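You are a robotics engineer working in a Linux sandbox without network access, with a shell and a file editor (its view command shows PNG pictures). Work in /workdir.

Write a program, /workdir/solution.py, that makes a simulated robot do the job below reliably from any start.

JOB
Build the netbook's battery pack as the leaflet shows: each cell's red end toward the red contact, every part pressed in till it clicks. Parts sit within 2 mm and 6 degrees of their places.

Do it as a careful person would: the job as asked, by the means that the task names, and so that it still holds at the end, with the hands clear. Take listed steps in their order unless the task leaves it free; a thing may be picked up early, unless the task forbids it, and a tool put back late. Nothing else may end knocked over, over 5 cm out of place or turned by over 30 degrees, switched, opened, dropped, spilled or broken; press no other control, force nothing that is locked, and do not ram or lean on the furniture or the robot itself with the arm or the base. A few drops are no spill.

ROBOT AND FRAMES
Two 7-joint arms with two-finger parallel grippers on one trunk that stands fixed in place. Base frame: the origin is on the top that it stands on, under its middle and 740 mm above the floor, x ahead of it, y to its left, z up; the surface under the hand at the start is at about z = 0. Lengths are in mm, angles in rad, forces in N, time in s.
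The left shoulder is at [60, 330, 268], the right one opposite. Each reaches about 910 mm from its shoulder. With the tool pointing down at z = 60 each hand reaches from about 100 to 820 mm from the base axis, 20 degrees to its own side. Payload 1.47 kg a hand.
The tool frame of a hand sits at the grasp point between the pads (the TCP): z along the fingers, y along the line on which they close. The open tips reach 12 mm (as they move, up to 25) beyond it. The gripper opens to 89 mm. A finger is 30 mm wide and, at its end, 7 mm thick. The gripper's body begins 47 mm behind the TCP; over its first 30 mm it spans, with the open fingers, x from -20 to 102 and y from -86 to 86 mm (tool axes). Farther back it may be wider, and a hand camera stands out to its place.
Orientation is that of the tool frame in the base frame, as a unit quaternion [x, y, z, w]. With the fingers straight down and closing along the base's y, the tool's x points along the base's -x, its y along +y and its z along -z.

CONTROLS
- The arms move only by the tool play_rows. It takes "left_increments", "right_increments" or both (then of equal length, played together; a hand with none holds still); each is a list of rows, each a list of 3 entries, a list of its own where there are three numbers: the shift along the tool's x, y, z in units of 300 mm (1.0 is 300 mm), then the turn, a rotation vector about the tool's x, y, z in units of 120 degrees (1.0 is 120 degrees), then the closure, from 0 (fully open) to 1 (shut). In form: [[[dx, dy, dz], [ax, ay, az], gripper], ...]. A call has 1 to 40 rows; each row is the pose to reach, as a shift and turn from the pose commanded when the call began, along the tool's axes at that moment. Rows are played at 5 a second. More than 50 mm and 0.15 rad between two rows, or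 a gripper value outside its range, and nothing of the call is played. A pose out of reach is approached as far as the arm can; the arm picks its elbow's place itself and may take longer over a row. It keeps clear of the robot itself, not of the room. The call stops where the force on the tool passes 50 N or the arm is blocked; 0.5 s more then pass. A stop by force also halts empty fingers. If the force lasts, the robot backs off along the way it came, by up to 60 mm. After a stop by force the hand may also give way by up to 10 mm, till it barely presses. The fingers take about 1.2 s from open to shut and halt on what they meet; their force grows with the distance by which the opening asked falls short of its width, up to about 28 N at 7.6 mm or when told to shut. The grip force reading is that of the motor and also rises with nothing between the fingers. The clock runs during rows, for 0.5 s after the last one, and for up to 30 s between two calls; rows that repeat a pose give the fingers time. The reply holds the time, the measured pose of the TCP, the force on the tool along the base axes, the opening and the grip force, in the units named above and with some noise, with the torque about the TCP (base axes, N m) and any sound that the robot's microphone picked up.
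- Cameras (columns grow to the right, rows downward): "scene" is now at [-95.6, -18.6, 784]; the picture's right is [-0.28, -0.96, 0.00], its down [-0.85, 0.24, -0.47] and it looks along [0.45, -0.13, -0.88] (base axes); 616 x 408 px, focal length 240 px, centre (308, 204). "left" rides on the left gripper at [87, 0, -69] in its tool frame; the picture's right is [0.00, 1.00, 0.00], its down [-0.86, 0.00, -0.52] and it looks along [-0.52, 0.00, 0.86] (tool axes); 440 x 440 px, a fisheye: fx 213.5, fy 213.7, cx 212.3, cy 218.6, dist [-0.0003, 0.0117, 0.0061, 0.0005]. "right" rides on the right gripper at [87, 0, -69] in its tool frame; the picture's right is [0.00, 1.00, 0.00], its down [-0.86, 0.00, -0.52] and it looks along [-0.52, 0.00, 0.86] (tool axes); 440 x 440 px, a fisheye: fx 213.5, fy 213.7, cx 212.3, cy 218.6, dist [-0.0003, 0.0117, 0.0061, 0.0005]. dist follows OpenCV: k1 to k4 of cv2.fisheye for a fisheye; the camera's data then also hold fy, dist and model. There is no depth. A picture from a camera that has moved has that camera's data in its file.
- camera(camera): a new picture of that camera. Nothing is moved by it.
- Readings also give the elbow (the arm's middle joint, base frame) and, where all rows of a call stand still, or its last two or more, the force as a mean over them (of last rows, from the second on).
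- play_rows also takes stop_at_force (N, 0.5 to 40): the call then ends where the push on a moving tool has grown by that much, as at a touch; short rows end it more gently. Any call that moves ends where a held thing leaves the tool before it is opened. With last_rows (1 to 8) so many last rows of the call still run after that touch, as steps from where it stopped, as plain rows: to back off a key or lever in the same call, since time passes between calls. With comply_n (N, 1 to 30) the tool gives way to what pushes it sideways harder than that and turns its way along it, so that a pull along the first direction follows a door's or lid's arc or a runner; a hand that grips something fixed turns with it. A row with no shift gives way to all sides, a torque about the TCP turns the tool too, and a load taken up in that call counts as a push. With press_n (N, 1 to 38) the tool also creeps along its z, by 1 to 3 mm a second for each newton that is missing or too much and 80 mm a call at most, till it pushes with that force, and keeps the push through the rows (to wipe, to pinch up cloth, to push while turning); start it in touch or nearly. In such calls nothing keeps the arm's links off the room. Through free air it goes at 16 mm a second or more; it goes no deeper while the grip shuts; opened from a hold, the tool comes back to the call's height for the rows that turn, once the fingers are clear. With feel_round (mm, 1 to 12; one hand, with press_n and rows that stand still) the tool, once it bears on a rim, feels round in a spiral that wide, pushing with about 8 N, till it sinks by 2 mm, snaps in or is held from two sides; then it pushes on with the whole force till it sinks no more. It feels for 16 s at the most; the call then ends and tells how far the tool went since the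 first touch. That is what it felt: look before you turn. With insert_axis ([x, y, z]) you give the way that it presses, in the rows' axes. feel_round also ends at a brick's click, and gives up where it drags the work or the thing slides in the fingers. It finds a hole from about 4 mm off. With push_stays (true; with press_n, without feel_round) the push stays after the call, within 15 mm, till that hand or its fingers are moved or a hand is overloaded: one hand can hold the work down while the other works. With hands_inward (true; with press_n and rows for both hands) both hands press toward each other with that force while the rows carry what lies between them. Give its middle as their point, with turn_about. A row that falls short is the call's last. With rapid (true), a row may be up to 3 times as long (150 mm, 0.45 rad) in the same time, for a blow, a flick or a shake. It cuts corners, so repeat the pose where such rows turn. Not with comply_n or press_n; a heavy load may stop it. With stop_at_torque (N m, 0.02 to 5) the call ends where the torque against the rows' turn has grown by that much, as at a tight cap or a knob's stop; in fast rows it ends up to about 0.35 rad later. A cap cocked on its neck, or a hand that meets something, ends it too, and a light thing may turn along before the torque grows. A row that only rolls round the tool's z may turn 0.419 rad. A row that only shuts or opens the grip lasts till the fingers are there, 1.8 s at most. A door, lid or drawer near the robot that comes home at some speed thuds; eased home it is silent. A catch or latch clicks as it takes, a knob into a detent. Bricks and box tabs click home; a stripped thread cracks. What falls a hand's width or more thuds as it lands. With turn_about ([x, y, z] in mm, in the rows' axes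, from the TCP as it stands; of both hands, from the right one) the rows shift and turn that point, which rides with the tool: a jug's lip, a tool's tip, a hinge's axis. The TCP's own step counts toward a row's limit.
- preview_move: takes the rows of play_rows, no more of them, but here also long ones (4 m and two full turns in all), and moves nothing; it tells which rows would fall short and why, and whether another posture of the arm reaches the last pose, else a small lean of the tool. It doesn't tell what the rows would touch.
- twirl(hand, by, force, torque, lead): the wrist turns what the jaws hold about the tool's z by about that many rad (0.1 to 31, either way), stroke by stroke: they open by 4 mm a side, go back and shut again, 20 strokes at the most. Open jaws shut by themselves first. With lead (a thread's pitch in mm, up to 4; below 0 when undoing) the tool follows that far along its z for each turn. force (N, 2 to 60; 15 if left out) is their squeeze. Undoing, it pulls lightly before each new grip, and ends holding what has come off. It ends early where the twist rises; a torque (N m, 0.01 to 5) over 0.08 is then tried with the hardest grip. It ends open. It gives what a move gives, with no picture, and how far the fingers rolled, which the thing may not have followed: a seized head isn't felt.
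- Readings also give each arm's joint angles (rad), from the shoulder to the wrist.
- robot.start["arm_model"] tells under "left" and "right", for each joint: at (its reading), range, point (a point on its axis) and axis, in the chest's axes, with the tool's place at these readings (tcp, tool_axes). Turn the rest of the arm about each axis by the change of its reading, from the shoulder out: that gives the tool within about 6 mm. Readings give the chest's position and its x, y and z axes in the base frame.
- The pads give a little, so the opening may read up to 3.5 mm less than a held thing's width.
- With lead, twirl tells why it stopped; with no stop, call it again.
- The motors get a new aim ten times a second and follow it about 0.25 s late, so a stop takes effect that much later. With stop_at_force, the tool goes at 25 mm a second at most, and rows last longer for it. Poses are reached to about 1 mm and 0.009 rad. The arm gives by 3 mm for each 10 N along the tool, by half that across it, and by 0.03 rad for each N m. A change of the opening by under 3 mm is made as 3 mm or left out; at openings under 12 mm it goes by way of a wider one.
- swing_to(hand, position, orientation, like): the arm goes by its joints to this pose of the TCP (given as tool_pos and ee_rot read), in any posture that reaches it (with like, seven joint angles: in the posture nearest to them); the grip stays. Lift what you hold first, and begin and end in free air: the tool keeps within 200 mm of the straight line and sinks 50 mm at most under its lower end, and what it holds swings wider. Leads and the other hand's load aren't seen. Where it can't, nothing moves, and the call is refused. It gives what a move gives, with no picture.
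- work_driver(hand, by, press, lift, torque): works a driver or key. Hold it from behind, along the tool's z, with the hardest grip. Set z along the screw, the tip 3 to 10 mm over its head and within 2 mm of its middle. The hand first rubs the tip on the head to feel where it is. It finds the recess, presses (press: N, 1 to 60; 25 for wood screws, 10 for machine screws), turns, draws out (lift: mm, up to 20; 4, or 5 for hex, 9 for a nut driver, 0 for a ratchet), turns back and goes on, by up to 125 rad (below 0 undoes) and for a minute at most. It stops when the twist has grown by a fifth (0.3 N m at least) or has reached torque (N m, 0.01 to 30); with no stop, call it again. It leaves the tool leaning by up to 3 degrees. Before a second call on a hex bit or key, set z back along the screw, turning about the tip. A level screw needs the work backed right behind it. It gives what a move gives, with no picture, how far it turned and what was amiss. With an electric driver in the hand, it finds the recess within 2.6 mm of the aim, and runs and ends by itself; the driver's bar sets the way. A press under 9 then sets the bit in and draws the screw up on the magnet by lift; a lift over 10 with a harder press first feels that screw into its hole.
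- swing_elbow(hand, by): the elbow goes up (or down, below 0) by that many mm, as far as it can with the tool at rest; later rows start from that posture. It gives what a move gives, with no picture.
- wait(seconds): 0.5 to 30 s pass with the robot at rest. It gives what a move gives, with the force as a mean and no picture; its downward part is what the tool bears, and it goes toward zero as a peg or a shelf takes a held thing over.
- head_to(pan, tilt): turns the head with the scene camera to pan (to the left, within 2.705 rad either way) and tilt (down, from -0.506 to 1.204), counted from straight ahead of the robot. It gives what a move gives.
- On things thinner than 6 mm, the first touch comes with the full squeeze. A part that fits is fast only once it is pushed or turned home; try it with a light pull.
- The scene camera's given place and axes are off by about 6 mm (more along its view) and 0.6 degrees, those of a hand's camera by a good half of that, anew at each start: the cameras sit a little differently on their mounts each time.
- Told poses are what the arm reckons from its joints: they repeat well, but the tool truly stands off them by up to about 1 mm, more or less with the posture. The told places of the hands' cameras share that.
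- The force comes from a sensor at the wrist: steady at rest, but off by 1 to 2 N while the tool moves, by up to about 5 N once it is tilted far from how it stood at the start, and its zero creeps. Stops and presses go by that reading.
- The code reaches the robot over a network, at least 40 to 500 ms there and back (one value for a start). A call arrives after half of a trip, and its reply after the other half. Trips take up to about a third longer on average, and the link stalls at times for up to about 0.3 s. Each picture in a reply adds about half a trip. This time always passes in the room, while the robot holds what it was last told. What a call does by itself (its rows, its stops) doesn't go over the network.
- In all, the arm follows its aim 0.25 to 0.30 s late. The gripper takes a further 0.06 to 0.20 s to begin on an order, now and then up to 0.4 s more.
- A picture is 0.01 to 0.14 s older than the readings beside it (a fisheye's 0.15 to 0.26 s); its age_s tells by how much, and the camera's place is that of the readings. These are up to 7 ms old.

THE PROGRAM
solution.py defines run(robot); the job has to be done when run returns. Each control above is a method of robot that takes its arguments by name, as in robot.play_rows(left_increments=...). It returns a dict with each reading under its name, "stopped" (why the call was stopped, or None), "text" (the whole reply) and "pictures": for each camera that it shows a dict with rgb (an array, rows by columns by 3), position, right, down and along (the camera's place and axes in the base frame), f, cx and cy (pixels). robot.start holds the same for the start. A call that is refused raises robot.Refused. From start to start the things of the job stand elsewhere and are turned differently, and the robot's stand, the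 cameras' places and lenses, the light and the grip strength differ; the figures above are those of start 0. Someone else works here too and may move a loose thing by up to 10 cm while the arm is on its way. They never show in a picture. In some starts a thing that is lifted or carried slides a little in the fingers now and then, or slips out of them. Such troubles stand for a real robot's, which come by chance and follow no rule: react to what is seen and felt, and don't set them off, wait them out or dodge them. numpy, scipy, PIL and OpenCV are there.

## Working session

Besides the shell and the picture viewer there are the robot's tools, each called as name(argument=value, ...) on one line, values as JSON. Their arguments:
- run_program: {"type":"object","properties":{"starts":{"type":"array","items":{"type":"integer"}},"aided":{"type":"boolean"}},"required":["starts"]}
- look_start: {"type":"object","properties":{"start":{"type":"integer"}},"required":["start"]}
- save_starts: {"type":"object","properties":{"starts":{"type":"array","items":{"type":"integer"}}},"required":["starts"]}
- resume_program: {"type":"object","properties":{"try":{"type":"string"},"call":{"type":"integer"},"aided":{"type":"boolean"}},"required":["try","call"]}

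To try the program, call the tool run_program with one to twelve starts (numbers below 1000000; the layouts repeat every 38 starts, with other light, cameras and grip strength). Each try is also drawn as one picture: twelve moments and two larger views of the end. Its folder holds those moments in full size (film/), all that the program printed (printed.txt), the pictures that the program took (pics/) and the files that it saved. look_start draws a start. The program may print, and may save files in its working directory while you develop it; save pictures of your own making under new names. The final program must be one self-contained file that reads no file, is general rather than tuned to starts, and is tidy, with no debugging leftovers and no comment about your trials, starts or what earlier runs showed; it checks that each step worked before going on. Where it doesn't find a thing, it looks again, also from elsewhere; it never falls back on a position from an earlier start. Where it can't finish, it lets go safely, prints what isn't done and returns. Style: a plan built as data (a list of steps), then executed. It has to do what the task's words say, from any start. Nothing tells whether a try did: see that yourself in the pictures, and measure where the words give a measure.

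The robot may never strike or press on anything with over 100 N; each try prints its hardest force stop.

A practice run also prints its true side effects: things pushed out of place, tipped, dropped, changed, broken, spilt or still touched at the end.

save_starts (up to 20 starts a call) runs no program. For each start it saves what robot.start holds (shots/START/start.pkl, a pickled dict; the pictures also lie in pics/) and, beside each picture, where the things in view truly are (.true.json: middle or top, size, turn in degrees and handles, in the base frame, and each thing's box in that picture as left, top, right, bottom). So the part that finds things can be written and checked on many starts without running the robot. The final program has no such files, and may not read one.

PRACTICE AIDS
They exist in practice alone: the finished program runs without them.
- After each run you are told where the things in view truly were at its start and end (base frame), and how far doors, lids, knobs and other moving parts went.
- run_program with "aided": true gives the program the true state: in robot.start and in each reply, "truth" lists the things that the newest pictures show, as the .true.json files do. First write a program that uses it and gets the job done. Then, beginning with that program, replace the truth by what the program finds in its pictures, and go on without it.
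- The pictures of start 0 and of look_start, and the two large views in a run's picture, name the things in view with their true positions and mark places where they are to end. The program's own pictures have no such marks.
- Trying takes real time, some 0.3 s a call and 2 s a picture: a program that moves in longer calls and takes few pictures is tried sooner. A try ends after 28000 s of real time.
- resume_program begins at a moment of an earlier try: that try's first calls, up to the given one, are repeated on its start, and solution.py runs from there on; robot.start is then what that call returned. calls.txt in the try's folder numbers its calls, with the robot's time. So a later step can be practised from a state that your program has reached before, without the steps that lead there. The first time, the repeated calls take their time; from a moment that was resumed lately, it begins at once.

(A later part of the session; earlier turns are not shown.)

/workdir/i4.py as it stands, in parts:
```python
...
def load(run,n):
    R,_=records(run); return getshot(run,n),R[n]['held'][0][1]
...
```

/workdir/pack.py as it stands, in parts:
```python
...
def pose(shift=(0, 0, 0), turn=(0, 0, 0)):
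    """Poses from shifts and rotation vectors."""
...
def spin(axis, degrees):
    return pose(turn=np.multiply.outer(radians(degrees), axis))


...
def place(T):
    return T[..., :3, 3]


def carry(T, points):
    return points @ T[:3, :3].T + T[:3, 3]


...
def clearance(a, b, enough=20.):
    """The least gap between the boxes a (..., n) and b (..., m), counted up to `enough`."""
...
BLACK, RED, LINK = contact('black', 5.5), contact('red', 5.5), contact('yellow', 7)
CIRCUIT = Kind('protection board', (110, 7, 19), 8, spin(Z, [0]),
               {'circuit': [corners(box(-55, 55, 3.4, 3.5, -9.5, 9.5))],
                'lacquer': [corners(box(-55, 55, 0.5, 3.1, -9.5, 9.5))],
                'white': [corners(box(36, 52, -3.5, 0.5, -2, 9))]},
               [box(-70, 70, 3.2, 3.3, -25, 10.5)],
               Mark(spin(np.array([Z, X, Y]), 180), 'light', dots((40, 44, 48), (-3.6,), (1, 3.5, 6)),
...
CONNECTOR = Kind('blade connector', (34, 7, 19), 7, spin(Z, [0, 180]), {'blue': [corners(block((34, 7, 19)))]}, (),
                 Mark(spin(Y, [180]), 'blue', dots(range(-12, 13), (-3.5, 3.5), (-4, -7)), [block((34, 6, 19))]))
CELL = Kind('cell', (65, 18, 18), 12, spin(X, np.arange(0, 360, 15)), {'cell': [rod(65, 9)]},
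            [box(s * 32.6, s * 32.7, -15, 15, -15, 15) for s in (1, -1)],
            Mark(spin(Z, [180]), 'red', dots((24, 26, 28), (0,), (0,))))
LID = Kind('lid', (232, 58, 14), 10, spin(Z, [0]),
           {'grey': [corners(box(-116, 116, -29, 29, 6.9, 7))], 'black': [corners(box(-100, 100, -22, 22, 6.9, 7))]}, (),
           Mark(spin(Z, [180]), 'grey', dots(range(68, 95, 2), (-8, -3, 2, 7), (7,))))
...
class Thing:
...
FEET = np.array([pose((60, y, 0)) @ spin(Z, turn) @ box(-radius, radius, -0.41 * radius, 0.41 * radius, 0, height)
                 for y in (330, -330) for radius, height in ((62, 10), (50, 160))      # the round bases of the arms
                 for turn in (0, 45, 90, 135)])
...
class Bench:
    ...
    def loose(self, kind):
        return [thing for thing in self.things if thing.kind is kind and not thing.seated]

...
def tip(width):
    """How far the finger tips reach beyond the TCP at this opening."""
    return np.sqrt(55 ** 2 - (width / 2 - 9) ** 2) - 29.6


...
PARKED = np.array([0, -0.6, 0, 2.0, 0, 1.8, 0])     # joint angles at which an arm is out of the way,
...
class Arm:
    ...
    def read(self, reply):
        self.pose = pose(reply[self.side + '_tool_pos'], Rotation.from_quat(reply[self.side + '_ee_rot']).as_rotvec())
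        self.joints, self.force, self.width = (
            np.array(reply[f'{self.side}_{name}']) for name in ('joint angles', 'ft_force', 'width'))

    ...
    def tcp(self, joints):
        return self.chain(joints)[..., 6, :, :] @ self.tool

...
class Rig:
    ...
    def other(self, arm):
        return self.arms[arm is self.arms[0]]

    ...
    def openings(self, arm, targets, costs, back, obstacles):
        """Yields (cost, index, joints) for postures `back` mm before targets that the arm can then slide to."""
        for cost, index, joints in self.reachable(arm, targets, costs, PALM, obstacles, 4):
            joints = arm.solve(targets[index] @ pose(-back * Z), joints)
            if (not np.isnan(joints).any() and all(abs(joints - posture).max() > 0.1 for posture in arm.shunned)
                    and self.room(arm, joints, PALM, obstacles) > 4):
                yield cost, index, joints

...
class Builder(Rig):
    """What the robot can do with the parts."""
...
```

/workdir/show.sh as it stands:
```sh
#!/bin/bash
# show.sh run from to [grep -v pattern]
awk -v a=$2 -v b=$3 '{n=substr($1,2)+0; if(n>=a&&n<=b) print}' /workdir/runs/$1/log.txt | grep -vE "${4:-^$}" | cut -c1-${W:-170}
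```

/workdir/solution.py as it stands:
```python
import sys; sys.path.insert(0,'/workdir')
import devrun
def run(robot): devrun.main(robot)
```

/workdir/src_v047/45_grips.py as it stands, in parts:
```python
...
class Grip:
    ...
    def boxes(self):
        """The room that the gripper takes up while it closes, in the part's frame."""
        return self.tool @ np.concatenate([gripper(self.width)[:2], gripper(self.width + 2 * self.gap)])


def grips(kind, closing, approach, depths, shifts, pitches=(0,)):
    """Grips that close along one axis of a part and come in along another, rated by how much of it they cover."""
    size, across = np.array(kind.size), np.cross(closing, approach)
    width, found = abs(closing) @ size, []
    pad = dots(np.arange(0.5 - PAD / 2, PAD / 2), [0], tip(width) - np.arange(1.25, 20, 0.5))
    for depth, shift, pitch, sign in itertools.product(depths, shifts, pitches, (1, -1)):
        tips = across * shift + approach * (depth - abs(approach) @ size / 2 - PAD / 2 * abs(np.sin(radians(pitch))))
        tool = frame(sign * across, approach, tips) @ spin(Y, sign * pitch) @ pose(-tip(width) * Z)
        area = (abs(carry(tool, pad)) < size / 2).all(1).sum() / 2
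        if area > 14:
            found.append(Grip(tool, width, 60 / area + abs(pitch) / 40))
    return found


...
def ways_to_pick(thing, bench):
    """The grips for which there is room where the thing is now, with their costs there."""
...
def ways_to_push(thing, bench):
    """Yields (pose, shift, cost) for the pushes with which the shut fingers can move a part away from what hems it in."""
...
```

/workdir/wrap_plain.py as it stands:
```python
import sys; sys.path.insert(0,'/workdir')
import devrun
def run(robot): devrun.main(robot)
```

run_program(starts=[287,262,276,290,254,258], aided=true)

```text
start 287: the program ran to its end; ended at 1329 s after 727 calls; force stops 0; side effects: none; picture: runs/048_start287/film.png
truly, at the start (base frame, mm): black contact middle [302.0, 126.0, 15.0], turned 29.0 degrees; link contact middle [464.0, 142.0, 15.0], turned 46.0 degrees; link contact middle [489.0, 316.0, 15.0], turned -28.0 degrees; red contact middle [407.0, 296.0, 15.0], turned 77.0 degrees; lithium cell middle [424.0, -240.0, 26.0], turned -90.0 degrees; lithium cell middle [639.0, -411.0, 9.0], turned -91.0 degrees; lithium cell middle [383.0, -214.0, 21.0], turned -65.0 degrees; lithium cell middle [461.0, -320.0, 21.0], turned 107.0 degrees; lithium cell middle [162.0, 7.0, 15.0], turned -166.0 degrees; lithium cell middle [230.0, -325.0, 21.0], turned 174.0 degrees; protection board middle [329.0, 310.0, 15.0], turned -34.0 degrees; blade connector middle [248.0, -37.0, 15.0], turned -5.0 degrees; battery lid middle [440.0, -45.0, 19.0], turned -90.0 degrees; battery shell middle [330.0, -45.0, 23.0], turned -90.0 degrees; green work board middle [340.0, -45.0, 10.0], turned -90.0 degrees; battery leaflet middle [613.0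, -29.0, 133.0], turned -90.0 degrees
truly, at the end (base frame, mm): black contact middle [336.0, 62.0, 24.0], turned -90.0 degrees; link contact middle [336.0, -81.0, 24.0], turned 90.0 degrees; link contact middle [336.0, -9.0, 24.0], turned -90.0 degrees; red contact middle [336.0, -152.0, 24.0], turned 89.0 degrees; lithium cell middle [325.0, -117.0, 23.0], turned -90.0 degrees; lithium cell middle [347.0, -117.0, 23.0], turned -90.0 degrees; lithium cell middle [325.0, -45.0, 23.0], turned -90.0 degrees; lithium cell middle [347.0, -45.0, 23.0], turned -90.0 degrees; lithium cell middle [325.0, 26.0, 23.0], turned -90.0 degrees; lithium cell middle [347.0, 26.0, 23.0], turned -90.0 degrees; battery lid middle [330.0, -45.0, 29.0], turned -90.0 degrees
protection board: pressed in
blade connector: the fingers missed the blade connector
blade connector: pressed in
black contact: pressed in
red contact: pressed in
left link: pressed in
right link: pressed in
left back cell: pressed in
middle back cell: pressed in
right back cell: pressed in
left front cell: pressed in
middle front cell: pressed in
right front cell: pressed in
lid: pressed in

start 262: the program ran to its end; ended at 3040 s after 1284 calls; force stops 0; side effects: none; picture: runs/048_start262/film.png
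truly, at the start (base frame, mm): black contact middle [355.0, 82.0, 15.0], turned -166.0 degrees; link contact middle [394.0, 45.0, 15.0], turned 100.0 degrees; link contact middle [315.0, 265.0, 15.0], turned -93.0 degrees; red contact middle [296.0, 226.0, 15.0], turned -103.0 degrees; lithium cell middle [417.0, -221.0, 21.0], turned 0.0 degrees; lithium cell middle [481.0, -422.0, 21.0], turned 161.0 degrees; lithium cell middle [349.0, -290.0, 26.0], turned -90.0 degrees; lithium cell middle [316.0, -446.0, 21.0], turned 94.0 degrees; lithium cell middle [174.0, -154.0, 17.0], turned 166.0 degrees; lithium cell middle [158.0, -310.0, 9.0], turned 117.0 degrees; protection board middle [414.0, 291.0, 14.0], turned 88.0 degrees; blade connector middle [177.0, -22.0, 10.0], turned 156.0 degrees; battery lid middle [440.0, -95.0, 19.0], turned -90.0 degrees; replacement battery middle [215.0, -835.0, 9.0], turned 2.0 degrees; battery leaflet middle [612.0, -64.0, 133.0], turned -91.0 degrees; battery shell middle [330.0, -95.0, 23.0], turned -90.0 degrees
truly, at the end (base frame, mm): black contact middle [336.0, 12.0, 24.0], turned -90.0 degrees; link contact middle [336.0, -131.0, 24.0], turned 89.0 degrees; link contact middle [336.0, -60.0, 24.0], turned 90.0 degrees; red contact middle [336.0, -203.0, 24.0], turned -90.0 degrees; lithium cell middle [325.0, -95.0, 23.0], turned -90.0 degrees; lithium cell middle [347.0, -95.0, 23.0], turned -90.0 degrees; lithium cell middle [347.0, -24.0, 23.0], turned -90.0 degrees; lithium cell middle [347.0, -167.0, 23.0], turned -90.0 degrees; lithium cell middle [325.0, -24.0, 23.0], turned -90.0 degrees; lithium cell middle [136.0, -309.0, 9.0], turned 130.0 degrees; protection board middle [308.0, -70.0, 24.0], turned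 -90.0 degrees; blade connector middle [308.0, -167.0, 24.0], turned 89.0 degrees; battery lid middle [440.0, -95.0, 19.0], turned -90.0 degrees
protection board: the plug of the protection board is not to be seen
protection board: pressed in
blade connector: pressed in
black contact: pressed in
red contact: pressed in
left link: pressed in
right link: pressed in
left back cell: pressed in
middle back cell: pressed in
right back cell: pressed in
left front cell: pressed in
middle front cell: pressed in
right front cell: the fingers missed the cell
right front cell: the fingers missed the cell
right front cell: the fingers missed the cell
right front cell: the right hand cannot get there
right front cell: the fingers cannot get at the cell
right front cell: the fingers met something beside the cell
right front cell: the right hand cannot get there
right front cell: the fingers missed the cell
right front cell: the left hand cannot get there
right front cell: the fingers cannot get at the cell
right front cell: the left hand cannot get there
right front cell: the fingers missed the cell
right front cell: the right hand cannot get there
right front cell: the right hand cannot get there
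right front cell: the fingers cannot get at the cell
right front cell: the left hand cannot get there
right front cell: the right hand cannot get there
right front cell: the right hand cannot get there
right front cell: the left hand cannot get there
right front cell: the fingers cannot get at the cell
right front cell: the right hand cannot get there
right front cell: the right hand cannot get there
right front cell: the left hand cannot get there
right front cell: the left hand cannot get there
right front cell: the fingers cannot get at the cell
right front cell: the right hand cannot get there
right front cell: the left hand cannot get there
right front cell: the left hand cannot get there
right front cell: the right hand cannot get there
right front cell: the fingers cannot get at the cell
not done: right front cell, lid

start 276: the program ran to its end; ended at 1396 s after 736 calls; force stops 0; side effects: none; picture: runs/048_start276/film.png
truly, at the start (base frame, mm): black contact middle [291.0, 65.0, 15.0], turned -118.0 degrees; link contact middle [420.0, 53.0, 15.0], turned -61.0 degrees; link contact middle [415.0, 301.0, 10.0], turned 88.0 degrees; red contact middle [350.0, 247.0, 15.0], turned 103.0 degrees; lithium cell middle [374.0, -290.0, 26.0], turned -90.0 degrees; lithium cell middle [345.0, -405.0, 21.0], turned 86.0 degrees; lithium cell middle [299.0, -290.0, 26.0], turned -90.0 degrees; lithium cell middle [426.0, -356.0, 21.0], turned -4.0 degrees; lithium cell middle [167.0, -327.0, 21.0], turned -83.0 degrees; lithium cell middle [188.0, -205.0, 21.0], turned -65.0 degrees; protection board middle [283.0, 287.0, 15.0], turned 111.0 degrees; blade connector middle [200.0, 189.0, 15.0], turned 86.0 degrees; battery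 lid middle [390.0, -95.0, 19.0], turned -90.0 degrees; battery leaflet middle [557.0, -91.0, 133.0], turned -89.0 degrees; battery shell middle [280.0, -95.0, 23.0], turned -90.0 degrees; green work board middle [290.0, -95.0, 10.0], turned -90.0 degrees
truly, at the end (base frame, mm): black contact middle [286.0, 13.0, 24.0], turned -89.0 degrees; link contact middle [286.0, -130.0, 24.0], turned -90.0 degrees; link contact middle [286.0, -59.0, 24.0], turned -89.0 degrees; red contact middle [286.0, -202.0, 24.0], turned -90.0 degrees; lithium cell middle [297.0, -166.0, 23.0], turned -90.0 degrees; lithium cell middle [275.0, -95.0, 23.0], turned -90.0 degrees; lithium cell middle [297.0, -23.0, 23.0], turned -90.0 degrees; lithium cell middle [297.0, -95.0, 23.0], turned -90.0 degrees; lithium cell middle [275.0, -166.0, 23.0], turned -90.0 degrees; lithium cell middle [275.0, -23.0, 23.0], turned -90.0 degrees; battery lid middle [280.0, -95.0, 29.0], turned -90.0 degrees
protection board: pressed in
blade connector: pressed in
black contact: pressed in
red contact: pressed in
left link: pressed in
right link: the yellow contact has been moved
right link: pressed in
left back cell: pressed in
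middle back cell: pressed in
right back cell: pressed in
left front cell: pressed in
middle front cell: pressed in
right front cell: pressed in
lid: pressed in

start 290: the program ran to its end; ended at 1429 s after 769 calls; force stops 0; side effects: none; picture: runs/048_start290/film.png
truly, at the start (base frame, mm): black contact middle [365.0, 205.0, 15.0], turned -52.0 degrees; link contact middle [471.0, 234.0, 15.0], turned -154.0 degrees; link contact middle [469.0, 337.0, 15.0], turned 133.0 degrees; red contact middle [293.0, 356.0, 15.0], turned -82.0 degrees; lithium cell middle [387.0, -77.0, 21.0], turned 89.0 degrees; lithium cell middle [425.0, -294.0, 21.0], turned 32.0 degrees; lithium cell middle [310.0, -161.0, 21.0], turned 87.0 degrees; lithium cell middle [456.0, -193.0, 21.0], turned 65.0 degrees; lithium cell middle [165.0, -144.0, 16.0], turned 18.0 degrees; lithium cell middle [245.0, -33.0, 21.0], turned 135.0 degrees; protection board middle [413.0, 303.0, 15.0], turned 167.0 degrees; blade connector middle [176.0, 78.0, 10.0], turned 160.0 degrees; battery lid middle [440.0, 55.0, 19.0], turned -90.0 degrees; battery leaflet middle [610.0, 57.0, 133.0], turned -89.0 degrees; battery shell middle [330.0, 55.0, 23.0], turned -90.0 degrees; green work board middle [340.0, 55.0, 10.0], turned -90.0 degrees
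truly, at the end (base frame, mm): battery lid middle [330.0, 55.0, 29.0], turned -90.0 degrees
protection board: pressed in
blade connector: the left hand cannot get there
blade connector: the left hand cannot get there
blade connector: the left hand cannot get there
blade connector: pressed in
black contact: pressed in
red contact: pressed in
left link: pressed in
right link: pressed in
left back cell: pressed in
middle back cell: pressed in
right back cell: pressed in
left front cell: pressed in
middle front cell: pressed in
right front cell: pressed in
lid: pressed in

start 254: the program ran to its end; ended at 1209 s after 707 calls; force stops 0; side effects: none; picture: runs/048_start254/film.png
truly, at the start (base frame, mm): black contact middle [361.0, 152.0, 15.0], turned -3.0 degrees; link contact middle [474.0, 154.0, 15.0], turned 29.0 degrees; link contact middle [506.0, 207.0, 3.0], turned 178.0 degrees; red contact middle [469.0, 264.0, 15.0], turned -115.0 degrees; lithium cell middle [454.0, -189.0, 21.0], turned 16.0 degrees; lithium cell middle [494.0, -395.0, 20.0], turned -165.0 degrees; lithium cell middle [373.0, -257.0, 21.0], turned 71.0 degrees; lithium cell middle [376.0, -502.0, 9.0], turned 179.0 degrees; lithium cell middle [235.0, -73.0, 21.0], turned 26.0 degrees; lithium cell middle [210.0, -172.0, 21.0], turned -135.0 degrees; protection board middle [322.0, 308.0, 15.0], turned 172.0 degrees; blade connector middle [200.0, 233.0, 15.0], turned 15.0 degrees; battery lid middle [443.0, -18.0, 19.0], turned 91.0 degrees; battery shell middle [330.0, -45.0, 23.0], turned -90.0 degrees; green work board middle [340.0, -45.0, 10.0], turned -90.0 degrees; battery leaflet middle [609.0, -104.0, 133.0], turned -89.0 degrees
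truly, at the end (base frame, mm): black contact middle [336.0, 62.0, 24.0], turned 90.0 degrees; link contact middle [336.0, -9.0, 24.0], turned -91.0 degrees; link contact middle [336.0, -81.0, 24.0], turned -90.0 degrees; red contact middle [336.0, -152.0, 24.0], turned 89.0 degrees; lithium cell middle [347.0, 27.0, 23.0], turned -90.0 degrees; lithium cell middle [325.0, -45.0, 23.0], turned -90.0 degrees; lithium cell middle [325.0, -116.0, 23.0], turned -90.0 degrees; lithium cell middle [347.0, -45.0, 23.0], turned -90.0 degrees; lithium cell middle [325.0, 27.0, 23.0], turned -89.0 degrees; lithium cell middle [347.0, -116.0, 23.0], turned -90.0 degrees; battery lid middle [330.0, -45.0, 29.0], turned -90.0 degrees
protection board: pressed in
blade connector: pressed in
black contact: pressed in
red contact: pressed in
left link: pressed in
right link: pressed in
left back cell: pressed in
middle back cell: pressed in
right back cell: pressed in
left front cell: pressed in
middle front cell: pressed in
right front cell: pressed in
lid: pressed in

start 258: the program ran to its end; ended at 1367 s after 711 calls; force stops 0; side effects: none; picture: runs/048_start258/film.png
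truly, at the start (base frame, mm): black contact middle [380.0, 99.0, 15.0], turned -56.0 degrees; link contact middle [462.0, 107.0, 15.0], turned -82.0 degrees; link contact middle [456.0, 296.0, 15.0], turned 90.0 degrees; red contact middle [333.0, 318.0, 15.0], turned 52.0 degrees; lithium cell middle [457.0, -253.0, 21.0], turned 63.0 degrees; lithium cell middle [469.0, -420.0, 21.0], turned 95.0 degrees; lithium cell middle [397.0, -223.0, 21.0], turned 107.0 degrees; lithium cell middle [296.0, -350.0, 21.0], turned 84.0 degrees; lithium cell middle [265.0, -106.0, 21.0], turned -97.0 degrees; lithium cell middle [164.0, -293.0, 9.0], turned -104.0 degrees; protection board middle [325.0, 200.0, 25.0], turned -90.0 degrees; blade connector middle [201.0, -62.0, 15.0], turned -55.0 degrees; battery lid middle [440.0, -45.0, 19.0], turned -90.0 degrees; battery shell middle [330.0, -45.0, 23.0], turned -90.0 degrees; green work board middle [340.0, -45.0, 10.0], turned -90.0 degrees; battery leaflet middle [607.0, -40.0, 133.0], turned -89.0 degrees
truly, at the end (base frame, mm): black contact middle [336.0, 62.0, 24.0], turned 90.0 degrees; link contact middle [335.0, -81.0, 24.0], turned 90.0 degrees; link contact middle [336.0, -9.0, 24.0], turned -90.0 degrees; red contact middle [335.0, -152.0, 24.0], turned 90.0 degrees; lithium cell middle [346.0, -116.0, 23.0], turned -90.0 degrees; lithium cell middle [347.0, 27.0, 23.0], turned -90.0 degrees; lithium cell middle [325.0, 27.0, 23.0], turned -90.0 degrees; lithium cell middle [324.0, -45.0, 23.0], turned -90.0 degrees; lithium cell middle [347.0, -45.0, 23.0], turned -90.0 degrees; lithium cell middle [324.0, -116.0, 23.0], turned -90.0 degrees; battery lid middle [330.0, -45.0, 29.0], turned -90.0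 degrees
protection board: pressed in
blade connector: pressed in
black contact: pressed in
red contact: pressed in
left link: pressed in
right link: pressed in
left back cell: pressed in
middle back cell: pressed in
right back cell: pressed in
left front cell: pressed in
middle front cell: pressed in
right front cell: pressed in
lid: pressed in
```

```bash
cd /workdir; n=$(grep -m1 "===== right front cell" runs/048_start262/log.txt | cut -d' ' -f1 | tr -d '#'); W=190 ./show.sh 048_start262 $n $((n+75)) 'swing|orient|locate right|=====|back_off' | sed -E 's/ lens\[.*//' | head -60; for r in runs/*_start148 runs/*_start186 runs/*_start34 runs/*_start72 runs/*_start110; do [ -f $r/log.txt ] && { echo $r; awk '/===== right front cell/{f=1} /===== lid/{f=0} f' $r/log.txt | grep -E "close_on|SETBACK|find cell" | cut -c1-170 | head -12; }; done
```

```text
#650 1134s    rows l n4 d[0.2, 1.2, -39.5] a[-0.0, 0.0, -0.0] feel None -> [325.5, -94.4, 90.8] F[-0.2, 0.1, -0.1] w0.0 
#658 1157s   find cell 0.68 [159.3, -311.4, 8.7] x[-0.45, 0.89, -0.0] z[-0.0, -0.0, 1.0] err[1.3, -1.4, -0.3] true yaw117.0 tilt124 1s
#658 1157s pick right 
#659 1168s    rows r n1 d[0.0, 0.0, 0.0] a[0.0, -0.0, -0.0] feel None -> [205.8, -286.6, 104.2] F[-0.7, 0.4, 0.2] w76.0 
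#663 1175s   pick sup [0.79, 0.68, 0.65] moved [0.7, 0.6, 0.2, -0.0, 0.1, 0.0] err[0.5, -1.0, -0.1] true yaw117.0 tilt124
#663 1175s close_on right w65.0 gap5 cost14.8 tool [0.0, -9.4, 26.3] x[0.0, -0.87, -0.5] z[0.0, 0.5, -0.87]
#664 1177s    rows r n1 d[-0.7, -1.2, 20.1] a[-0.1, 0.0, 0.2] feel 6 -> [175.2, -302.2, 52.9] F[0.1, 0.6, -0.3] w76.0 
#665 1178s    rows r n5 d[0.6, 0.2, 20.1] a[-0.1, 0.0, 0.2] feel 4 -> [167.3, -306.7, 34.7] F[0.1, 0.8, -0.1] w76.0 
#666 1180s    rows r n1 d[0.0, 0.0, 0.0] a[-0.0, -0.0, -0.0] feel None -> [169.1, -306.2, 36.5] F[0.2, 0.9, 0.2] w55.9 stopped in row 1 (right hand): the held thing left the tool;
#667 1182s    rows r n1 d[-0.0, 0.0, -0.0] a[0.0, 0.0, -0.0] feel None -> [169.1, -306.1, 36.5] F[0.1, 0.8, -0.1] w75.2 
#668 1183s    rows r n3 d[0.0, 0.0, -35.0] a[0.0, 0.0, -0.0] feel None -> [184.6, -298.0, 67.1] F[0.0, 0.8, -0.5] w75.2 
#668 1183s SETBACK close_on the fingers missed the cell
#668 1183s SETBACK pick the fingers missed the cell
#669 1184s    rows r n4 d[-14.9, 0.2, -26.1] a[0.0, 0.0, -0.0] feel 8 -> [184.2, -298.0, 97.0] F[0.3, 0.8, -0.2] w75.2 
#676 1205s   find cell 0.66 [156.9, -309.7, 9.3] x[-0.51, 0.86, -0.01] z[-0.0, 0.01, 1.0] err[0.9, -0.7, 0.3] true yaw121.0 tilt124 1s
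#676 1205s pick right 
#677 1217s    rows r n1 d[0.0, -0.0, 0.0] a[0.0, 0.0, -0.0] feel None -> [176.5, -458.3, 83.2] F[0.0, 0.1, -0.8] w75.2 
#681 1224s   pick sup [0.73, 0.71, 0.68] moved [0.5, 0.6, -0.3, -0.0, 0.1, 0.2] err[0.1, -0.6, -0.0] true yaw121.0 tilt124
#681 1224s close_on right w65.0 gap5 cost14.0 tool [0.0, -9.4, 26.3] x[0.0, -0.87, -0.5] z[0.0, 0.5, -0.87]
#682 1226s    rows r n1 d[-0.5, -0.5, 20.0] a[-0.2, -0.2, 0.0] feel 6 -> [172.5, -298.7, 53.3] F[0.2, 1.1, -0.1] w75.2 
#683 1226s    rows r n1 d[0.1, 0.3, 0.4] a[0.1, 0.1, -0.1] feel 6 -> [172.6, -300.0, 52.5] F[0.1, 1.0, -0.2] w75.2 
#684 1227s    rows r n1 d[0.1, -0.3, -0.1] a[-0.1, -0.0, 0.0] feel 6 -> [172.5, -300.0, 52.5] F[0.1, 0.9, -0.1] w75.2 
#685 1229s    rows r n4 d[0.3, -0.4, 19.7] a[-0.2, -0.1, 0.0] feel 4 -> [164.1, -304.0, 35.2] F[-0.1, 0.7, -0.2] w75.2 
#686 1230s    rows r n1 d[-0.0, 0.0, 0.0] a[0.0, 0.0, -0.0] feel None -> [164.4, -303.8, 35.5] F[0.2, 0.8, 0.0] w55.9 
#687 1231s    rows r n1 d[-0.0, 0.0, 0.0] a[0.0, 0.0, -0.0] feel None -> [164.4, -303.8, 35.5] F[0.1, 0.8, -0.1] w75.2 
#688 1232s    rows r n3 d[-0.0, -0.0, -35.0] a[0.0, 0.0, -0.0] feel None -> [178.9, -294.9, 65.8] F[-0.1, 1.0, -0.2] w75.2 
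#688 1232s SETBACK close_on the fingers missed the cell
#688 1232s SETBACK pick the fingers missed the cell
#689 1234s    rows r n4 d[-15.1, 0.4, -25.9] a[-0.0, 0.0, -0.0] feel 8 -> [179.2, -295.1, 95.9] F[0.1, 0.9, -0.3] w75.2 
#690 1237s locate left 
#699 1264s   find cell 0.70 [138.9, -318.2, 8.7] x[-0.56, 0.83, -0.0] z[-0.0, 0.0, 1.0] err[-0.1, -0.2, -0.3] true yaw124.0 tilt146 1s
#699 1264s pick left 
#700 1280s    rows l n1 d[0.0, 0.0, -0.0] a[0.0, -0.0, 0.0] feel None -> [249.7, -269.4, 84.7] F[-0.4, 0.0, -0.5] w28.1 
#706 1298s    rows l n1 d[-0.0, 0.0, 0.0] a[-0.0, 0.0, -0.0] feel None -> [180.4, -290.5, 52.9] F[-0.6, -0.2, 0.0] w75.2 
#708 1299s   pick sup [0.6, 0.79, 0.71] moved [-0.2, -0.4, -0.7, -0.0, -0.1, 0.1] err[0.3, -0.2, -0.9] true yaw124.0 tilt146
#708 1299s close_on left w65.0 gap5 cost25.5 tool [0.0, -21.0, 16.4] x[0.0, 0.71, 0.71] z[0.0, 0.71, -0.71]
#709 1301s    rows l n1 d[0.1, -0.1, 20.3] a[0.0, 0.2, -0.2] feel 6 -> [167.7, -298.5, 39.1] F[-0.6, -0.1, -0.2] w75.2 
#710 1302s    rows l n1 d[-0.4, -0.2, -0.1] a[-0.1, 0.1, 0.1] feel 6 -> [168.0, -298.4, 39.3] F[-0.6, -0.1, -0.2] w75.2 
#711 1304s    rows l n5 d[-0.7, -0.3, 20.2] a[-0.2, 0.1, 0.2] feel 4 -> [157.3, -307.0, 24.3] F[-0.5, 0.1, -0.1] w75.2 
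#712 1306s    rows l n1 d[-0.0, 0.0, -0.0] a[0.0, -0.0, 0.0] feel None -> [160.4, -305.4, 27.2] F[-0.1, 0.6, 1.2] w56.2 stopped in row 1 (left hand): the held thing left the tool; 
#713 1307s    rows l n1 d[0.0, 0.0, 0.0] a[-0.0, -0.0, 0.0] feel None -> [160.4, -305.3, 27.1] F[-0.5, 0.1, -0.1] w75.2 
#714 1308s    rows l n3 d[0.0, 0.0, -35.0] a[-0.0, -0.0, 0.0] feel None -> [180.7, -291.4, 51.4] F[-0.6, 0.0, -0.4] w75.2 
#714 1308s SETBACK close_on the fingers missed the cell
#714 1308s SETBACK pick the fingers missed the cell
#715 1310s    rows l n4 d[21.3, 0.1, -21.1] a[-0.0, -0.0, 0.0] feel 8 -> [180.9, -291.4, 82.0] F[-0.6, 0.0, -0.3] w75.2 
#716 1313s take_stock 
runs/031_start148
runs/035_start148
#1181 2251s   find cell 0.71 [116.2, -285.0, 8.5] x[0.63, -0.78, 0.0] z[0.0, 0.0, 1.0] err[0.2, 0.0, -0.5] true yaw-51.0 tilt34 1s
#1187 2270s close_on left w65.0 gap5 cost8.1 tool [0.0, 14.0, 16.7] x[0.0, 0.87, -0.5] z[0.0, -0.5, -0.87]
#1192 2277s SETBACK close_on the fingers met something beside the cell
#1192 2277s SETBACK pick the fingers met something beside the cell
#1202 2300s   find cell 0.66 [116.3, -285.3, 8.7] x[0.63, -0.78, -0.0] z[0.0, -0.0, 1.0] err[0.3, -0.3, -0.3] true yaw-51.0 tilt34 1s
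#1207 2311s close_on left w65.0 gap5 cost8.1 tool [0.0, 14.0, 16.7] x[0.0, 0.87, -0.5] z[0.0, -0.5, -0.87]
#1212 2318s SETBACK close_on the fingers met something beside the cell
#1212 2318s SETBACK pick the fingers met something beside the cell
#1222 2343s   find cell 0.66 [115.6, -285.4, 8.9] x[0.63, -0.77, -0.0] z[0.0, -0.0, 1.0] err[-0.4, -0.4, -0.1] true yaw-51.0 tilt34 1s
#1223 2350s SETBACK pick the right hand cannot get there
#1251 2401s   find cell 0.52 [115.0, -285.5, 8.9] x[0.63, -0.78, -0.0] z[0.0, -0.0, 1.0] err[-1.0, -0.5, -0.1] true yaw-51.0 tilt34 10s
#1258 2432s   find cell 0.65 [115.9, -285.3, 9.0] x[0.63, -0.77, -0.0] z[0.0, -0.0, 1.0] err[-0.1, -0.3, 0.0] true yaw-51.0 tilt34 1s
runs/042_start186
#686 1203s   find cell 0.78 [415.9, -220.6, 20.7] x[1.0, -0.0, 0.0] z[-0.0, 0.0, 1.0] err[-1.1, 0.4, -0.3] true yaw0.0 tilt124 1s
#690 1214s close_on right w65.0 gap5 cost7.4 tool [0.0, -5.4, 18.6] x[0.0, 0.97, -0.26] z[0.0, -0.26, -0.97]
#705 1244s   find cell 0.79 [236.1, 4.1, 21.6] x[0.0, 1.0, -0.0] z[0.0, 0.0, 1.0] err[0.1, -0.9, 0.6] true yaw90.0 tilt178 1s
#709 1252s close_on left w18.0 gap5 cost0.3 tool [0.0, -5.8, 21.6] x[-1.0, 0.0, 0.0] z[0.0, 0.26, -0.97]
```

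```bash
cd /workdir; export OMP_NUM_THREADS=1; grep -A12 "find cell 0... \[15[0-9]\.., -3[01]" runs/042_start186/log.txt | grep -E "close_on|SETBACK|find cell" | cut -c1-170 | head -12; echo; grep -A14 "find cell 0... \[16[0-9]\.., -29" runs/048_start258/log.txt | grep -E "close_on|SETBACK|find cell" | cut -c1-170 | tail -3; echo; echo by-ends grips in all logs; for f in runs/0[34]*_start*/log.txt; do awk -v f=$f '/close_on .* w65.0/{l=$0; p=1; next} p&&/SETBACK close_on/{print "FAIL",l,$7,$8; p=0} p&&/=====/{print "ok",l; p=0}' $f; done | sed -E 's/#[0-9]+ [0-9]+s close_on //' | python3 -c "
import sys,re,ast,numpy as np
R=[]
for l in sys.stdin:
    m=re.search(r'tool (\[.*?\]) x(\[.*?\]) z(\[.*?\])',l); p,x,z=(np.array(ast.literal_eval(g)) for g in m.groups())
    t=p+20.1*z; R.append((round(9+t@z,0),round(abs(t@x)),l.split()[0],l.split()[-1] if 'FAIL' in l else ''))
import collections
for k,v in sorted(collections.Counter(R).items()): print(k,v)
"; cat wrap_resume.py; ls runs/048_start262/state6[45]*
```

```text
#48 84s   find cell 0.69 [157.9, -310.8, 9.3] x[-0.46, 0.89, -0.0] z[-0.0, 0.0, 1.0] err[-0.1, -0.8, 0.3] true yaw117.0 tilt124 30s
#48 84s   find cell 0.45 [173.4, -155.8, 14.6] x[-0.94, 0.27, -0.19] z[-0.18, 0.04, 0.98] err[-0.6, -1.8, -2.4] true yaw166.0 tilt165 30s
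#581 992s   find cell 0.74 [158.2, -310.4, 8.7] x[-0.45, 0.89, -0.0] z[-0.0, 0.0, 1.0] err[0.2, -0.4, -0.3] true yaw117.0 tilt124 1s
#611 1060s   find cell 0.70 [158.0, -310.7, 8.6] x[-0.45, 0.89, -0.0] z[-0.0, 0.0, 1.0] err[-0.0, -0.7, -0.4] true yaw117.0 tilt124 0s

#54 95s   find cell 0.76 [456.3, -254.0, 21.3] x[0.44, 0.9, 0.0] z[0.0, -0.0, 1.0] err[-0.7, -1.0, 0.3] true yaw63.0 tilt27 21s
#614 1191s   find cell 0.74 [164.6, -293.0, 8.9] x[-0.24, -0.97, -0.0] z[-0.0, -0.0, 1.0] err[0.6, -0.0, -0.1] true yaw-104.0 tilt49 1s
#620 1212s close_on right w18.0 gap1.5 cost12.3 tool [3.6, 6.9, 25.6] x[-0.87, -0.13, -0.48] z[0.5, -0.22, -0.84]

by-ends grips in all logs
(np.float64(2.0), 3, 'FAIL', 'something') 1
(np.float64(2.0), 4, 'FAIL', 'the') 1
(np.float64(2.0), 5, 'FAIL', 'the') 3
(np.float64(3.0), 3, 'FAIL', 'the') 1
(np.float64(3.0), 4, 'FAIL', 'the') 1
(np.float64(3.0), 13, 'FAIL', 'the') 1
(np.float64(4.0), 5, 'FAIL', 'something') 2
(np.float64(4.0), 5, 'ok', '') 1
(np.float64(5.0), 9, 'ok', '') 1
(np.float64(5.0), 11, 'ok', '') 1
(np.float64(7.0), 4, 'ok', '') 1
(np.float64(7.0), 6, 'ok', '') 2
(np.float64(8.0), 4, 'FAIL', 'something') 3
(np.float64(10.0), 8, 'ok', '') 1
(np.float64(11.0), 13, 'ok', '') 1
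(np.float64(12.0), 6, 'ok', '') 1
(np.float64(12.0), 8, 'ok', '') 2
(np.float64(13.0), 0, 'ok', '') 1
(np.float64(13.0), 2, 'ok', '') 1
(np.float64(13.0), 6, 'ok', '') 1
(np.float64(13.0), 8, 'FAIL', 'something') 1
(np.float64(13.0), 10, 'ok', '') 3
(np.float64(18.0), 14, 'ok', '') 1
import sys,glob,pickle,re; sys.path.insert(0,'/workdir')
import numpy as np, devrun
CASES={'039_start177/state424':6,'031_start148/state1116':12,'031_start146/state389':6,'031_start114/state61':1,'031_start124/state63':1,'031_start138/state309':5}
def run(robot):
    now=np.r_[robot.start['left_joint angles'],robot.start['right_joint angles']]
    def far(c): return abs(np.concatenate([a[1] for a in pickle.load(open(f'/workdir/runs/{c}.pkl','rb'))['arms']])-now).max()
    c=min(CASES,key=far); print(c,far(c))
    devrun.main(robot,resume=f'/workdir/runs/{c}.pkl',upto=CASES[c])
runs/048_start262/state650.pkl
```

```bash
cd /workdir; export OMP_NUM_THREADS=1; python3 - <<'P'
def rep(f,a,b):
    s=open(f).read(); assert s.count(a)==1,(f,a); open(f,'w').write(s.replace(a,b))
rep('src/45_grips.py',"""    width, found = abs(closing) @ size, []
""","""    width, found = abs(closing) @ size, []
    core = size * (1, 0.5, 0.5) if kind is CELL else size       # a round part gives a hold only near its middle
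""")
rep('src/45_grips.py',"area = (abs(carry(tool, pad)) < size / 2).all(1).sum() / 2","area = (abs(carry(tool, pad)) < core / 2).all(1).sum() / 2")
P
./build.sh; cat > w1.py <<'P'
import pickle,sys,time; from pack import *
np.set_printoptions(precision=2,suppress=True)
st=pickle.load(open('runs/048_start262/state650.pkl','rb'))
KINDS={k.name:k for k in (LID,CELL,CONNECTOR,LINK,RED,BLACK,CIRCUIT)}
class R: start=st['start']; Refused=Exception
b=Builder(R); B=b.bench; B.board,B.shell,B.leaflet=st['board'],st['shell'],st['leaflet']; B.things=[Thing(KINDS[n],*p) for n,*p in st['things']]
for a in b.arms: a.joints=PARKED; a.pose=a.tcp(PARKED)
t=B.loose(CELL)[0]
for x,y,yaw in ((158,-310,117),(164,-293,-104),(136,-309,130),(116,-285,-51),(145,-330,90),(150,-320,0),(130,-260,30),(110,-400,20)):
    t.pose=pose((x,y,9))@spin(Z,yaw); t0=time.time(); ways=ways_to_pick(t,B); print((x,y,yaw),len(ways),f'{time.time()-t0:.1f}s','pushes',len(list(ways_to_push(t,B))))
    if not ways: continue
    T=t.pose@[w.tool for w in ways]; C=2*np.array([w.cost for w in ways])
    for a in b.arms:
        ob=np.concatenate([B.boxes(),b.other(a).boxes()[:1]])
        for c,i,j in itertools.islice(b.openings(a,T,C,40,ob),2):
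            w=ways[i]; tp=place(w.tool)+tip(w.width)*w.tool[:3,2]
            print('  ',a.side,f'{c:.1f} w{w.width} gap{w.gap} cost{w.cost:.1f} depth {9+tp@w.tool[:3,2]:.1f} shift {tp@w.tool[:3,0]:.0f} feet {clearance(t.pose@w.boxes(),FEET,40):.0f} z',T[i,:3,2],j.round(1))
P
python3 w1.py
```

```text
(158, -310, 117) 1060 4.1s pushes 0
   left 30.3 w65.0 gap5 cost14.9 depth 10.2 shift -8 feet 14 z [-0.45 -0.23 -0.87] [1.2 0.7 0.  1.5 0.7 0.9 1.3]
   left 30.5 w65.0 gap5 cost15.0 depth 10.7 shift -10 feet 14 z [-0.45 -0.23 -0.87] [1.2 0.7 0.  1.5 0.7 0.9 1.3]
   right 39.5 w18.0 gap3 cost16.4 depth -0.2 shift 2 feet 15 z [-0.32  0.63 -0.71] [ 0.4 -0.4 -1.2  2.9 -0.1  1.2 -2.6]
   right 39.7 w18.0 gap3 cost16.5 depth 0.2 shift 1 feet 15 z [-0.32  0.63 -0.71] [ 0.4 -0.4 -1.2  2.9 -0.1  1.2 -2.6]
(164, -293, -104) 1532 4.0s pushes 16
   left 23.9 w18.0 gap1.5 cost11.7 depth 12.0 shift 6 feet 6 z [-0.25  0.06 -0.97] [ 1.3  0.9  0.   1.2  0.2  1.2 -0.6]
   left 24.8 w18.0 gap1.5 cost11.7 depth 12.0 shift -6 feet 6 z [-0.25  0.06 -0.97] [1.3 0.9 0.  1.2 0.2 1.2 2.5]
   right 28.1 w18.0 gap1.5 cost12.4 depth 10.5 shift -12 feet 23 z [-0.34 -0.43 -0.84] [ 0.6 -0.4  0.   2.9 -0.2  1.1 -0.6]
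   right 29.0 w18.0 gap1.5 cost12.4 depth 10.5 shift 12 feet 23 z [-0.34 -0.43 -0.84] [ 0.6 -0.4  0.   2.9 -0.2  1.1  2.5]
(136, -309, 130) 385 5.3s pushes 0
   left 43.1 w65.0 gap5 cost20.7 depth 9.8 shift -4 feet 3 z [-0.38 -0.32 -0.87] [0.8 0.7 0.6 1.8 0.2 0.5 1.8]
   left 43.1 w65.0 gap5 cost20.7 depth 9.2 shift -4 feet 4 z [-0.38 -0.32 -0.87] [0.8 0.7 0.6 1.8 0.2 0.5 1.8]
(116, -285, -51) 570 5.5s pushes 0
   left 43.4 w65.0 gap5 cost20.7 depth 8.0 shift 4 feet 7 z [-0.39 -0.31 -0.87] [0.8 0.6 0.6 1.9 0.3 0.5 1.7]
   left 44.2 w65.0 gap5 cost21.1 depth 7.2 shift 6 feet 7 z [-0.39 -0.31 -0.87] [0.8 0.6 0.6 1.9 0.3 0.5 1.7]
(145, -330, 90) 1623 5.0s pushes 0
   left 27.0 w65.0 gap5 cost13.1 depth 10.0 shift 15 feet 20 z [-0.26  0.   -0.97] [ 1.   1.   0.6  1.1 -0.3  1.2  1.5]
   left 27.1 w65.0 gap5 cost13.1 depth 10.5 shift 13 feet 18 z [-0.26  0.   -0.97] [ 1.   1.   0.6  1.1 -0.3  1.2  1.5]
(150, -320, 0) 347 5.2s pushes 4
   left 15.9 w18.0 gap5 cost7.7 depth 9.4 shift 17 feet 29 z [-0.26  0.   -0.97] [1.3 0.9 0.  1.2 0.3 1.2 1.2]
   left 16.5 w18.0 gap5 cost8.0 depth 4.5 shift 16 feet 29 z [-0.26  0.   -0.97] [1.3 0.9 0.  1.2 0.3 1.2 1.2]
   right 20.5 w18.0 gap5 cost8.4 depth 1.9 shift 15 feet 31 z [-0.5   0.   -0.87] [ 0.6 -0.4 -0.6  2.9 -0.2  1.1  0.2]
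   right 21.2 w18.0 gap5 cost9.1 depth -2.5 shift 12 feet 31 z [-0.5  -0.22 -0.84] [ 0.3 -0.3  0.   2.9 -0.1  1.1  0.4]
(130, -260, 30) 444 4.7s pushes 34
   left 16.7 w18.0 gap5 cost8.1 depth 4.5 shift 16 feet 31 z [-0.35  0.09 -0.93] [1.3 0.8 0.  1.4 0.3 1.2 1.7]
   left 16.9 w18.0 gap5 cost8.2 depth 3.9 shift 15 feet 31 z [-0.35  0.09 -0.93] [1.3 0.8 0.  1.4 0.3 1.2 1.7]
   right 20.1 w18.0 gap5 cost8.4 depth 1.9 shift 15 feet 32 z [-0.43 -0.25 -0.87] [ 0.6 -0.3  0.   2.9  0.1  1.1  0.1]
   right 20.1 w18.0 gap5 cost8.4 depth 4.6 shift 10 feet 27 z [-0.43 -0.25 -0.87] [ 0.6 -0.4  0.   2.9  0.1  1.1  0.1]
(110, -400, 20) 1041 4.5s pushes 0
   right 37.8 w18.0 gap5 cost16.5 depth -2.5 shift 12 feet 11 z [-0.55  0.04 -0.84] [ 0.7 -0.9 -1.2  2.9 -0.8  1.5 -0.1]
   right 38.2 w18.0 gap5 cost16.6 depth -3.0 shift 12 feet 11 z [-0.55  0.04 -0.84] [ 0.7 -0.9 -1.2  2.9 -0.8  1.5 -0.1]
```

```bash
cd /workdir; sed -i "s|^CASES=.*|CASES={'048_start262/state650':12}|" wrap_resume.py; cp wrap_resume.py solution.py
```

```text
(no output)
```

resume_program(try="runs/048_start262", call=650, aided=true)

```text
start 262: the program ran to its end; ended at 1296 s after 76 calls; force stops 0; side effects: none; picture: runs/049_start262/film.png
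truly, at the start (base frame, mm): black contact middle [355.0, 82.0, 15.0], turned -166.0 degrees; link contact middle [394.0, 45.0, 15.0], turned 100.0 degrees; link contact middle [315.0, 265.0, 15.0], turned -93.0 degrees; red contact middle [296.0, 226.0, 15.0], turned -103.0 degrees; lithium cell middle [417.0, -221.0, 21.0], turned 0.0 degrees; lithium cell middle [481.0, -422.0, 21.0], turned 161.0 degrees; lithium cell middle [349.0, -290.0, 26.0], turned -90.0 degrees; lithium cell middle [316.0, -446.0, 21.0], turned 94.0 degrees; lithium cell middle [174.0, -154.0, 17.0], turned 166.0 degrees; lithium cell middle [158.0, -310.0, 9.0], turned 117.0 degrees; protection board middle [414.0, 291.0, 14.0], turned 88.0 degrees; blade connector middle [177.0, -22.0, 10.0], turned 156.0 degrees; battery lid middle [440.0, -95.0, 19.0], turned -90.0 degrees; replacement battery middle [215.0, -835.0, 9.0], turned 2.0 degrees; battery leaflet middle [612.0, -64.0, 133.0], turned -91.0 degrees; battery shell middle [330.0, -95.0, 23.0], turned -90.0 degrees
truly, at the end (base frame, mm): black contact middle [336.0, 12.0, 24.0], turned -90.0 degrees; link contact middle [336.0, -131.0, 24.0], turned 89.0 degrees; link contact middle [336.0, -60.0, 24.0], turned 90.0 degrees; red contact middle [336.0, -203.0, 24.0], turned -90.0 degrees; lithium cell middle [325.0, -95.0, 23.0], turned -90.0 degrees; lithium cell middle [347.0, -95.0, 23.0], turned -90.0 degrees; lithium cell middle [347.0, -24.0, 23.0], turned -90.0 degrees; lithium cell middle [347.0, -167.0, 23.0], turned -90.0 degrees; lithium cell middle [325.0, -24.0, 23.0], turned -90.0 degrees; lithium cell middle [325.0, -167.0, 23.0], turned -91.0 degrees; protection board middle [308.0, -70.0, 24.0],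 turned -90.0 degrees; blade connector middle [308.0, -167.0, 24.0], turned 89.0 degrees; battery lid middle [440.0, -95.0, 19.0], turned -90.0 degrees; battery shell middle [330.0, -95.0, 23.0], turned -90.0 degrees; green work board middle [340.0, -95.0, 10.0], turned -90.0 degrees; battery leaflet middle [612.0, -64.0, 133.0], turned -91.0 degrees
048_start262/state650 0.0
right front cell: the right hand cannot get there
right front cell: pressed in
```

```bash
cd /workdir; W=200 ./show.sh 049_start262 650 700 'swing|orient|back_off' | sed -E 's/ lens\[.*//' | head -40; echo; grep -E "REFUSED|SETBACK|present|hand_over|lay_down" runs/048_start290/log.txt | cut -c1-170 | head -30
```

```text
#650 0s ===== right front cell cpu 1
#650 0s locate right 
#658 1157s   find cell 0.69 [159.4, -311.3, 8.5] x[-0.45, 0.89, 0.0] z[0.0, -0.0, 1.0] err[1.4, -1.3, -0.5] true yaw117.0 tilt124 1s
#658 1157s pick right 
#659 1168s    rows r n1 d[0.0, -0.0, 0.0] a[0.0, -0.0, -0.0] feel None -> [205.2, -286.1, 104.6] F[-0.6, 0.4, 0.3] w76.0 
#660 1169s SETBACK pick the right hand cannot get there
#660 1169s ===== right front cell cpu 23
#660 1169s locate left 
#672 1199s   find cell 0.74 [158.6, -310.3, 8.4] x[-0.45, 0.89, -0.0] z[-0.0, 0.0, 1.0] err[0.6, -0.3, -0.6] true yaw117.0 tilt124 1s
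#672 1199s pick left 
#673 1210s    rows l n1 d[-0.0, 0.0, 0.0] a[-0.0, -0.0, 0.0] feel None -> [239.1, -322.4, 83.8] F[-0.2, -0.1, -0.5] w74.9 
#679 1221s   pick sup [0.8, 0.66, 0.58] moved [-0.2, 0.7, 0.7, -0.0, -0.1, -0.0] err[0.1, -0.7, 0.2] true yaw117.0 tilt124
#679 1221s close_on left w65.0 gap5 cost15.2 tool [0.0, -0.6, 20.9] x[0.0, -0.87, -0.5] z[0.0, 0.5, -0.87]
#680 1222s    rows l n1 d[-1.5, 1.4, 20.0] a[-0.1, 0.1, -0.1] feel 6 -> [167.0, -306.9, 48.1] F[-0.9, -0.4, 0.0] w74.9 
#681 1224s    rows l n1 d[0.6, -0.3, 0.1] a[-0.0, 0.1, -0.1] feel 6 -> [167.6, -307.0, 47.2] F[-0.6, 0.1, -0.1] w74.9 
#682 1225s    rows l n1 d[0.1, -0.5, -0.2] a[-0.0, 0.0, -0.0] feel 6 -> [167.6, -306.8, 47.1] F[-0.6, 0.1, -0.2] w74.9 
#683 1226s    rows l n4 d[0.0, -0.9, 19.6] a[0.4, -0.3, 0.3] feel 4 -> [158.2, -309.6, 30.6] F[-0.6, 0.0, 0.0] w74.5 
#684 1228s    rows l n1 d[0.0, -0.0, 0.0] a[0.0, 0.0, -0.0] feel None -> [158.3, -309.6, 30.9] F[-0.6, 0.3, 0.4] w65.0 
#685 1228s    rows l n6 d[-22.5, 0.0, -39.0] a[0.0, 0.0, -0.0] feel None -> [158.3, -309.6, 30.9] F[-0.5, -0.1, 0.4] w65.0 
#685 1228s ===== right front cell cpu 44
#685 1228s lay_down left 
#687 1234s    rows l n10 d[0.3, 0.6, 47.0] a[0.1, 0.0, 0.1] feel 3 -> [219.8, -15.6, 39.8] F[-0.5, 0.1, 0.1] w65.0 stopped in row 10 (left hand): the force on the tool changed
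#688 1235s    rows l n1 d[0.0, -0.0, 0.0] a[-0.0, -0.0, 0.0] feel None -> [219.8, -15.6, 39.7] F[-0.4, 0.1, -0.2] w73.3 
#689 1237s    rows l n4 d[0.0, -0.0, -45.0] a[-0.0, -0.0, 0.0] feel None -> [219.7, -15.1, 85.0] F[-0.3, 0.1, -0.4] w73.3 
#689 1237s ===== right front cell cpu 45
#689 1237s locate right 
#697 1255s   find cell 0.83 [229.5, -15.9, 21.0] x[0.0, 1.0, 0.0] z[0.0, -0.0, 1.0] err[-0.5, 0.1, 0.0] true yaw90.0 tilt155 1s
#697 1255s pick right 
#698 1262s    rows r n1 d[0.0, 0.0, -0.0] a[-0.0, -0.0, -0.0] feel None -> [200.4, 13.9, 102.5] F[-0.1, -0.1, -0.8] w27.7 

#77 164s hand_over left 
#80 172s present left 
#144 298s hand_over right 
#145 299s present right 
#148 307s REFUSED swing_to it found no way there; nothing moved [285.8, 76.2, 120.8] [0.45, 0.08, 0.0, 2.38, 0.66, 1.27, -1.0]
#149 309s REFUSED swing_to it found no way there; nothing moved [285.8, 76.2, 120.8] [0.45, 0.08, 0.0, 2.38, 0.66, 1.27, -1.0]
#149 309s REFUSED swing_to it found no way there; nothing moved [285.8, 76.2, 120.8] [0.45, 0.08, 0.0, 2.38, 0.66, 1.27, 2.15]
#150 311s REFUSED swing_to it found no way there; nothing moved [285.8, 76.2, 120.8] [0.45, 0.08, 0.0, 2.38, 0.66, 1.27, 2.15]
#150 311s SETBACK hand_over the left hand cannot get there
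#150 311s hand_over right 
#152 314s present right 
#154 318s REFUSED swing_to it found no way there; nothing moved [286.7, 75.4, 170.8] [0.43, -0.02, 0.0, 2.33, 0.63, 1.4, -0.92]
#155 321s REFUSED swing_to it found no way there; nothing moved [286.7, 75.4, 170.8] [0.43, -0.02, 0.0, 2.33, 0.63, 1.4, -0.92]
#156 325s REFUSED swing_to it found no way there; nothing moved [286.7, 75.4, 170.8] [0.43, -0.02, 0.0, 2.33, 0.63, 1.4, 2.22]
#157 327s REFUSED swing_to it found no way there; nothing moved [286.7, 75.4, 170.8] [0.43, -0.02, 0.0, 2.33, 0.63, 1.4, 2.22]
#157 327s SETBACK hand_over the left hand cannot get there
#160 335s hand_over right 
#161 336s present right 
#164 344s REFUSED swing_to it found no way there; nothing moved [400.7, -93.1, 170.3] [1.36, 0.13, -0.6, 2.26, 1.37, 0.61, -0.35]
#166 348s REFUSED swing_to it found no way there; nothing moved [400.7, -93.1, 170.3] [1.36, 0.13, -0.6, 2.26, 1.37, 0.61, -0.35]
#167 350s REFUSED swing_to it found no way there; nothing moved [400.7, -93.1, 170.3] [1.36, 0.13, -0.6, 2.26, 1.37, 0.61, 2.8]
#169 356s REFUSED swing_to it found no way there; nothing moved [400.7, -93.1, 170.3] [1.36, 0.13, -0.6, 2.26, 1.37, 0.61, 2.8]
#169 356s SETBACK hand_over the left hand cannot get there
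#172 365s lay_down right 
#191 406s hand_over left 
#192 407s present left 
#250 507s hand_over left 
#251 509s present left 
#309 609s hand_over right 
#310 611s present right 
```

```bash
cd /workdir; cp wrap_plain.py solution.py; df -h . | tail -1
```

```text
/dev/vda        252G   14G   68G  17% /
```

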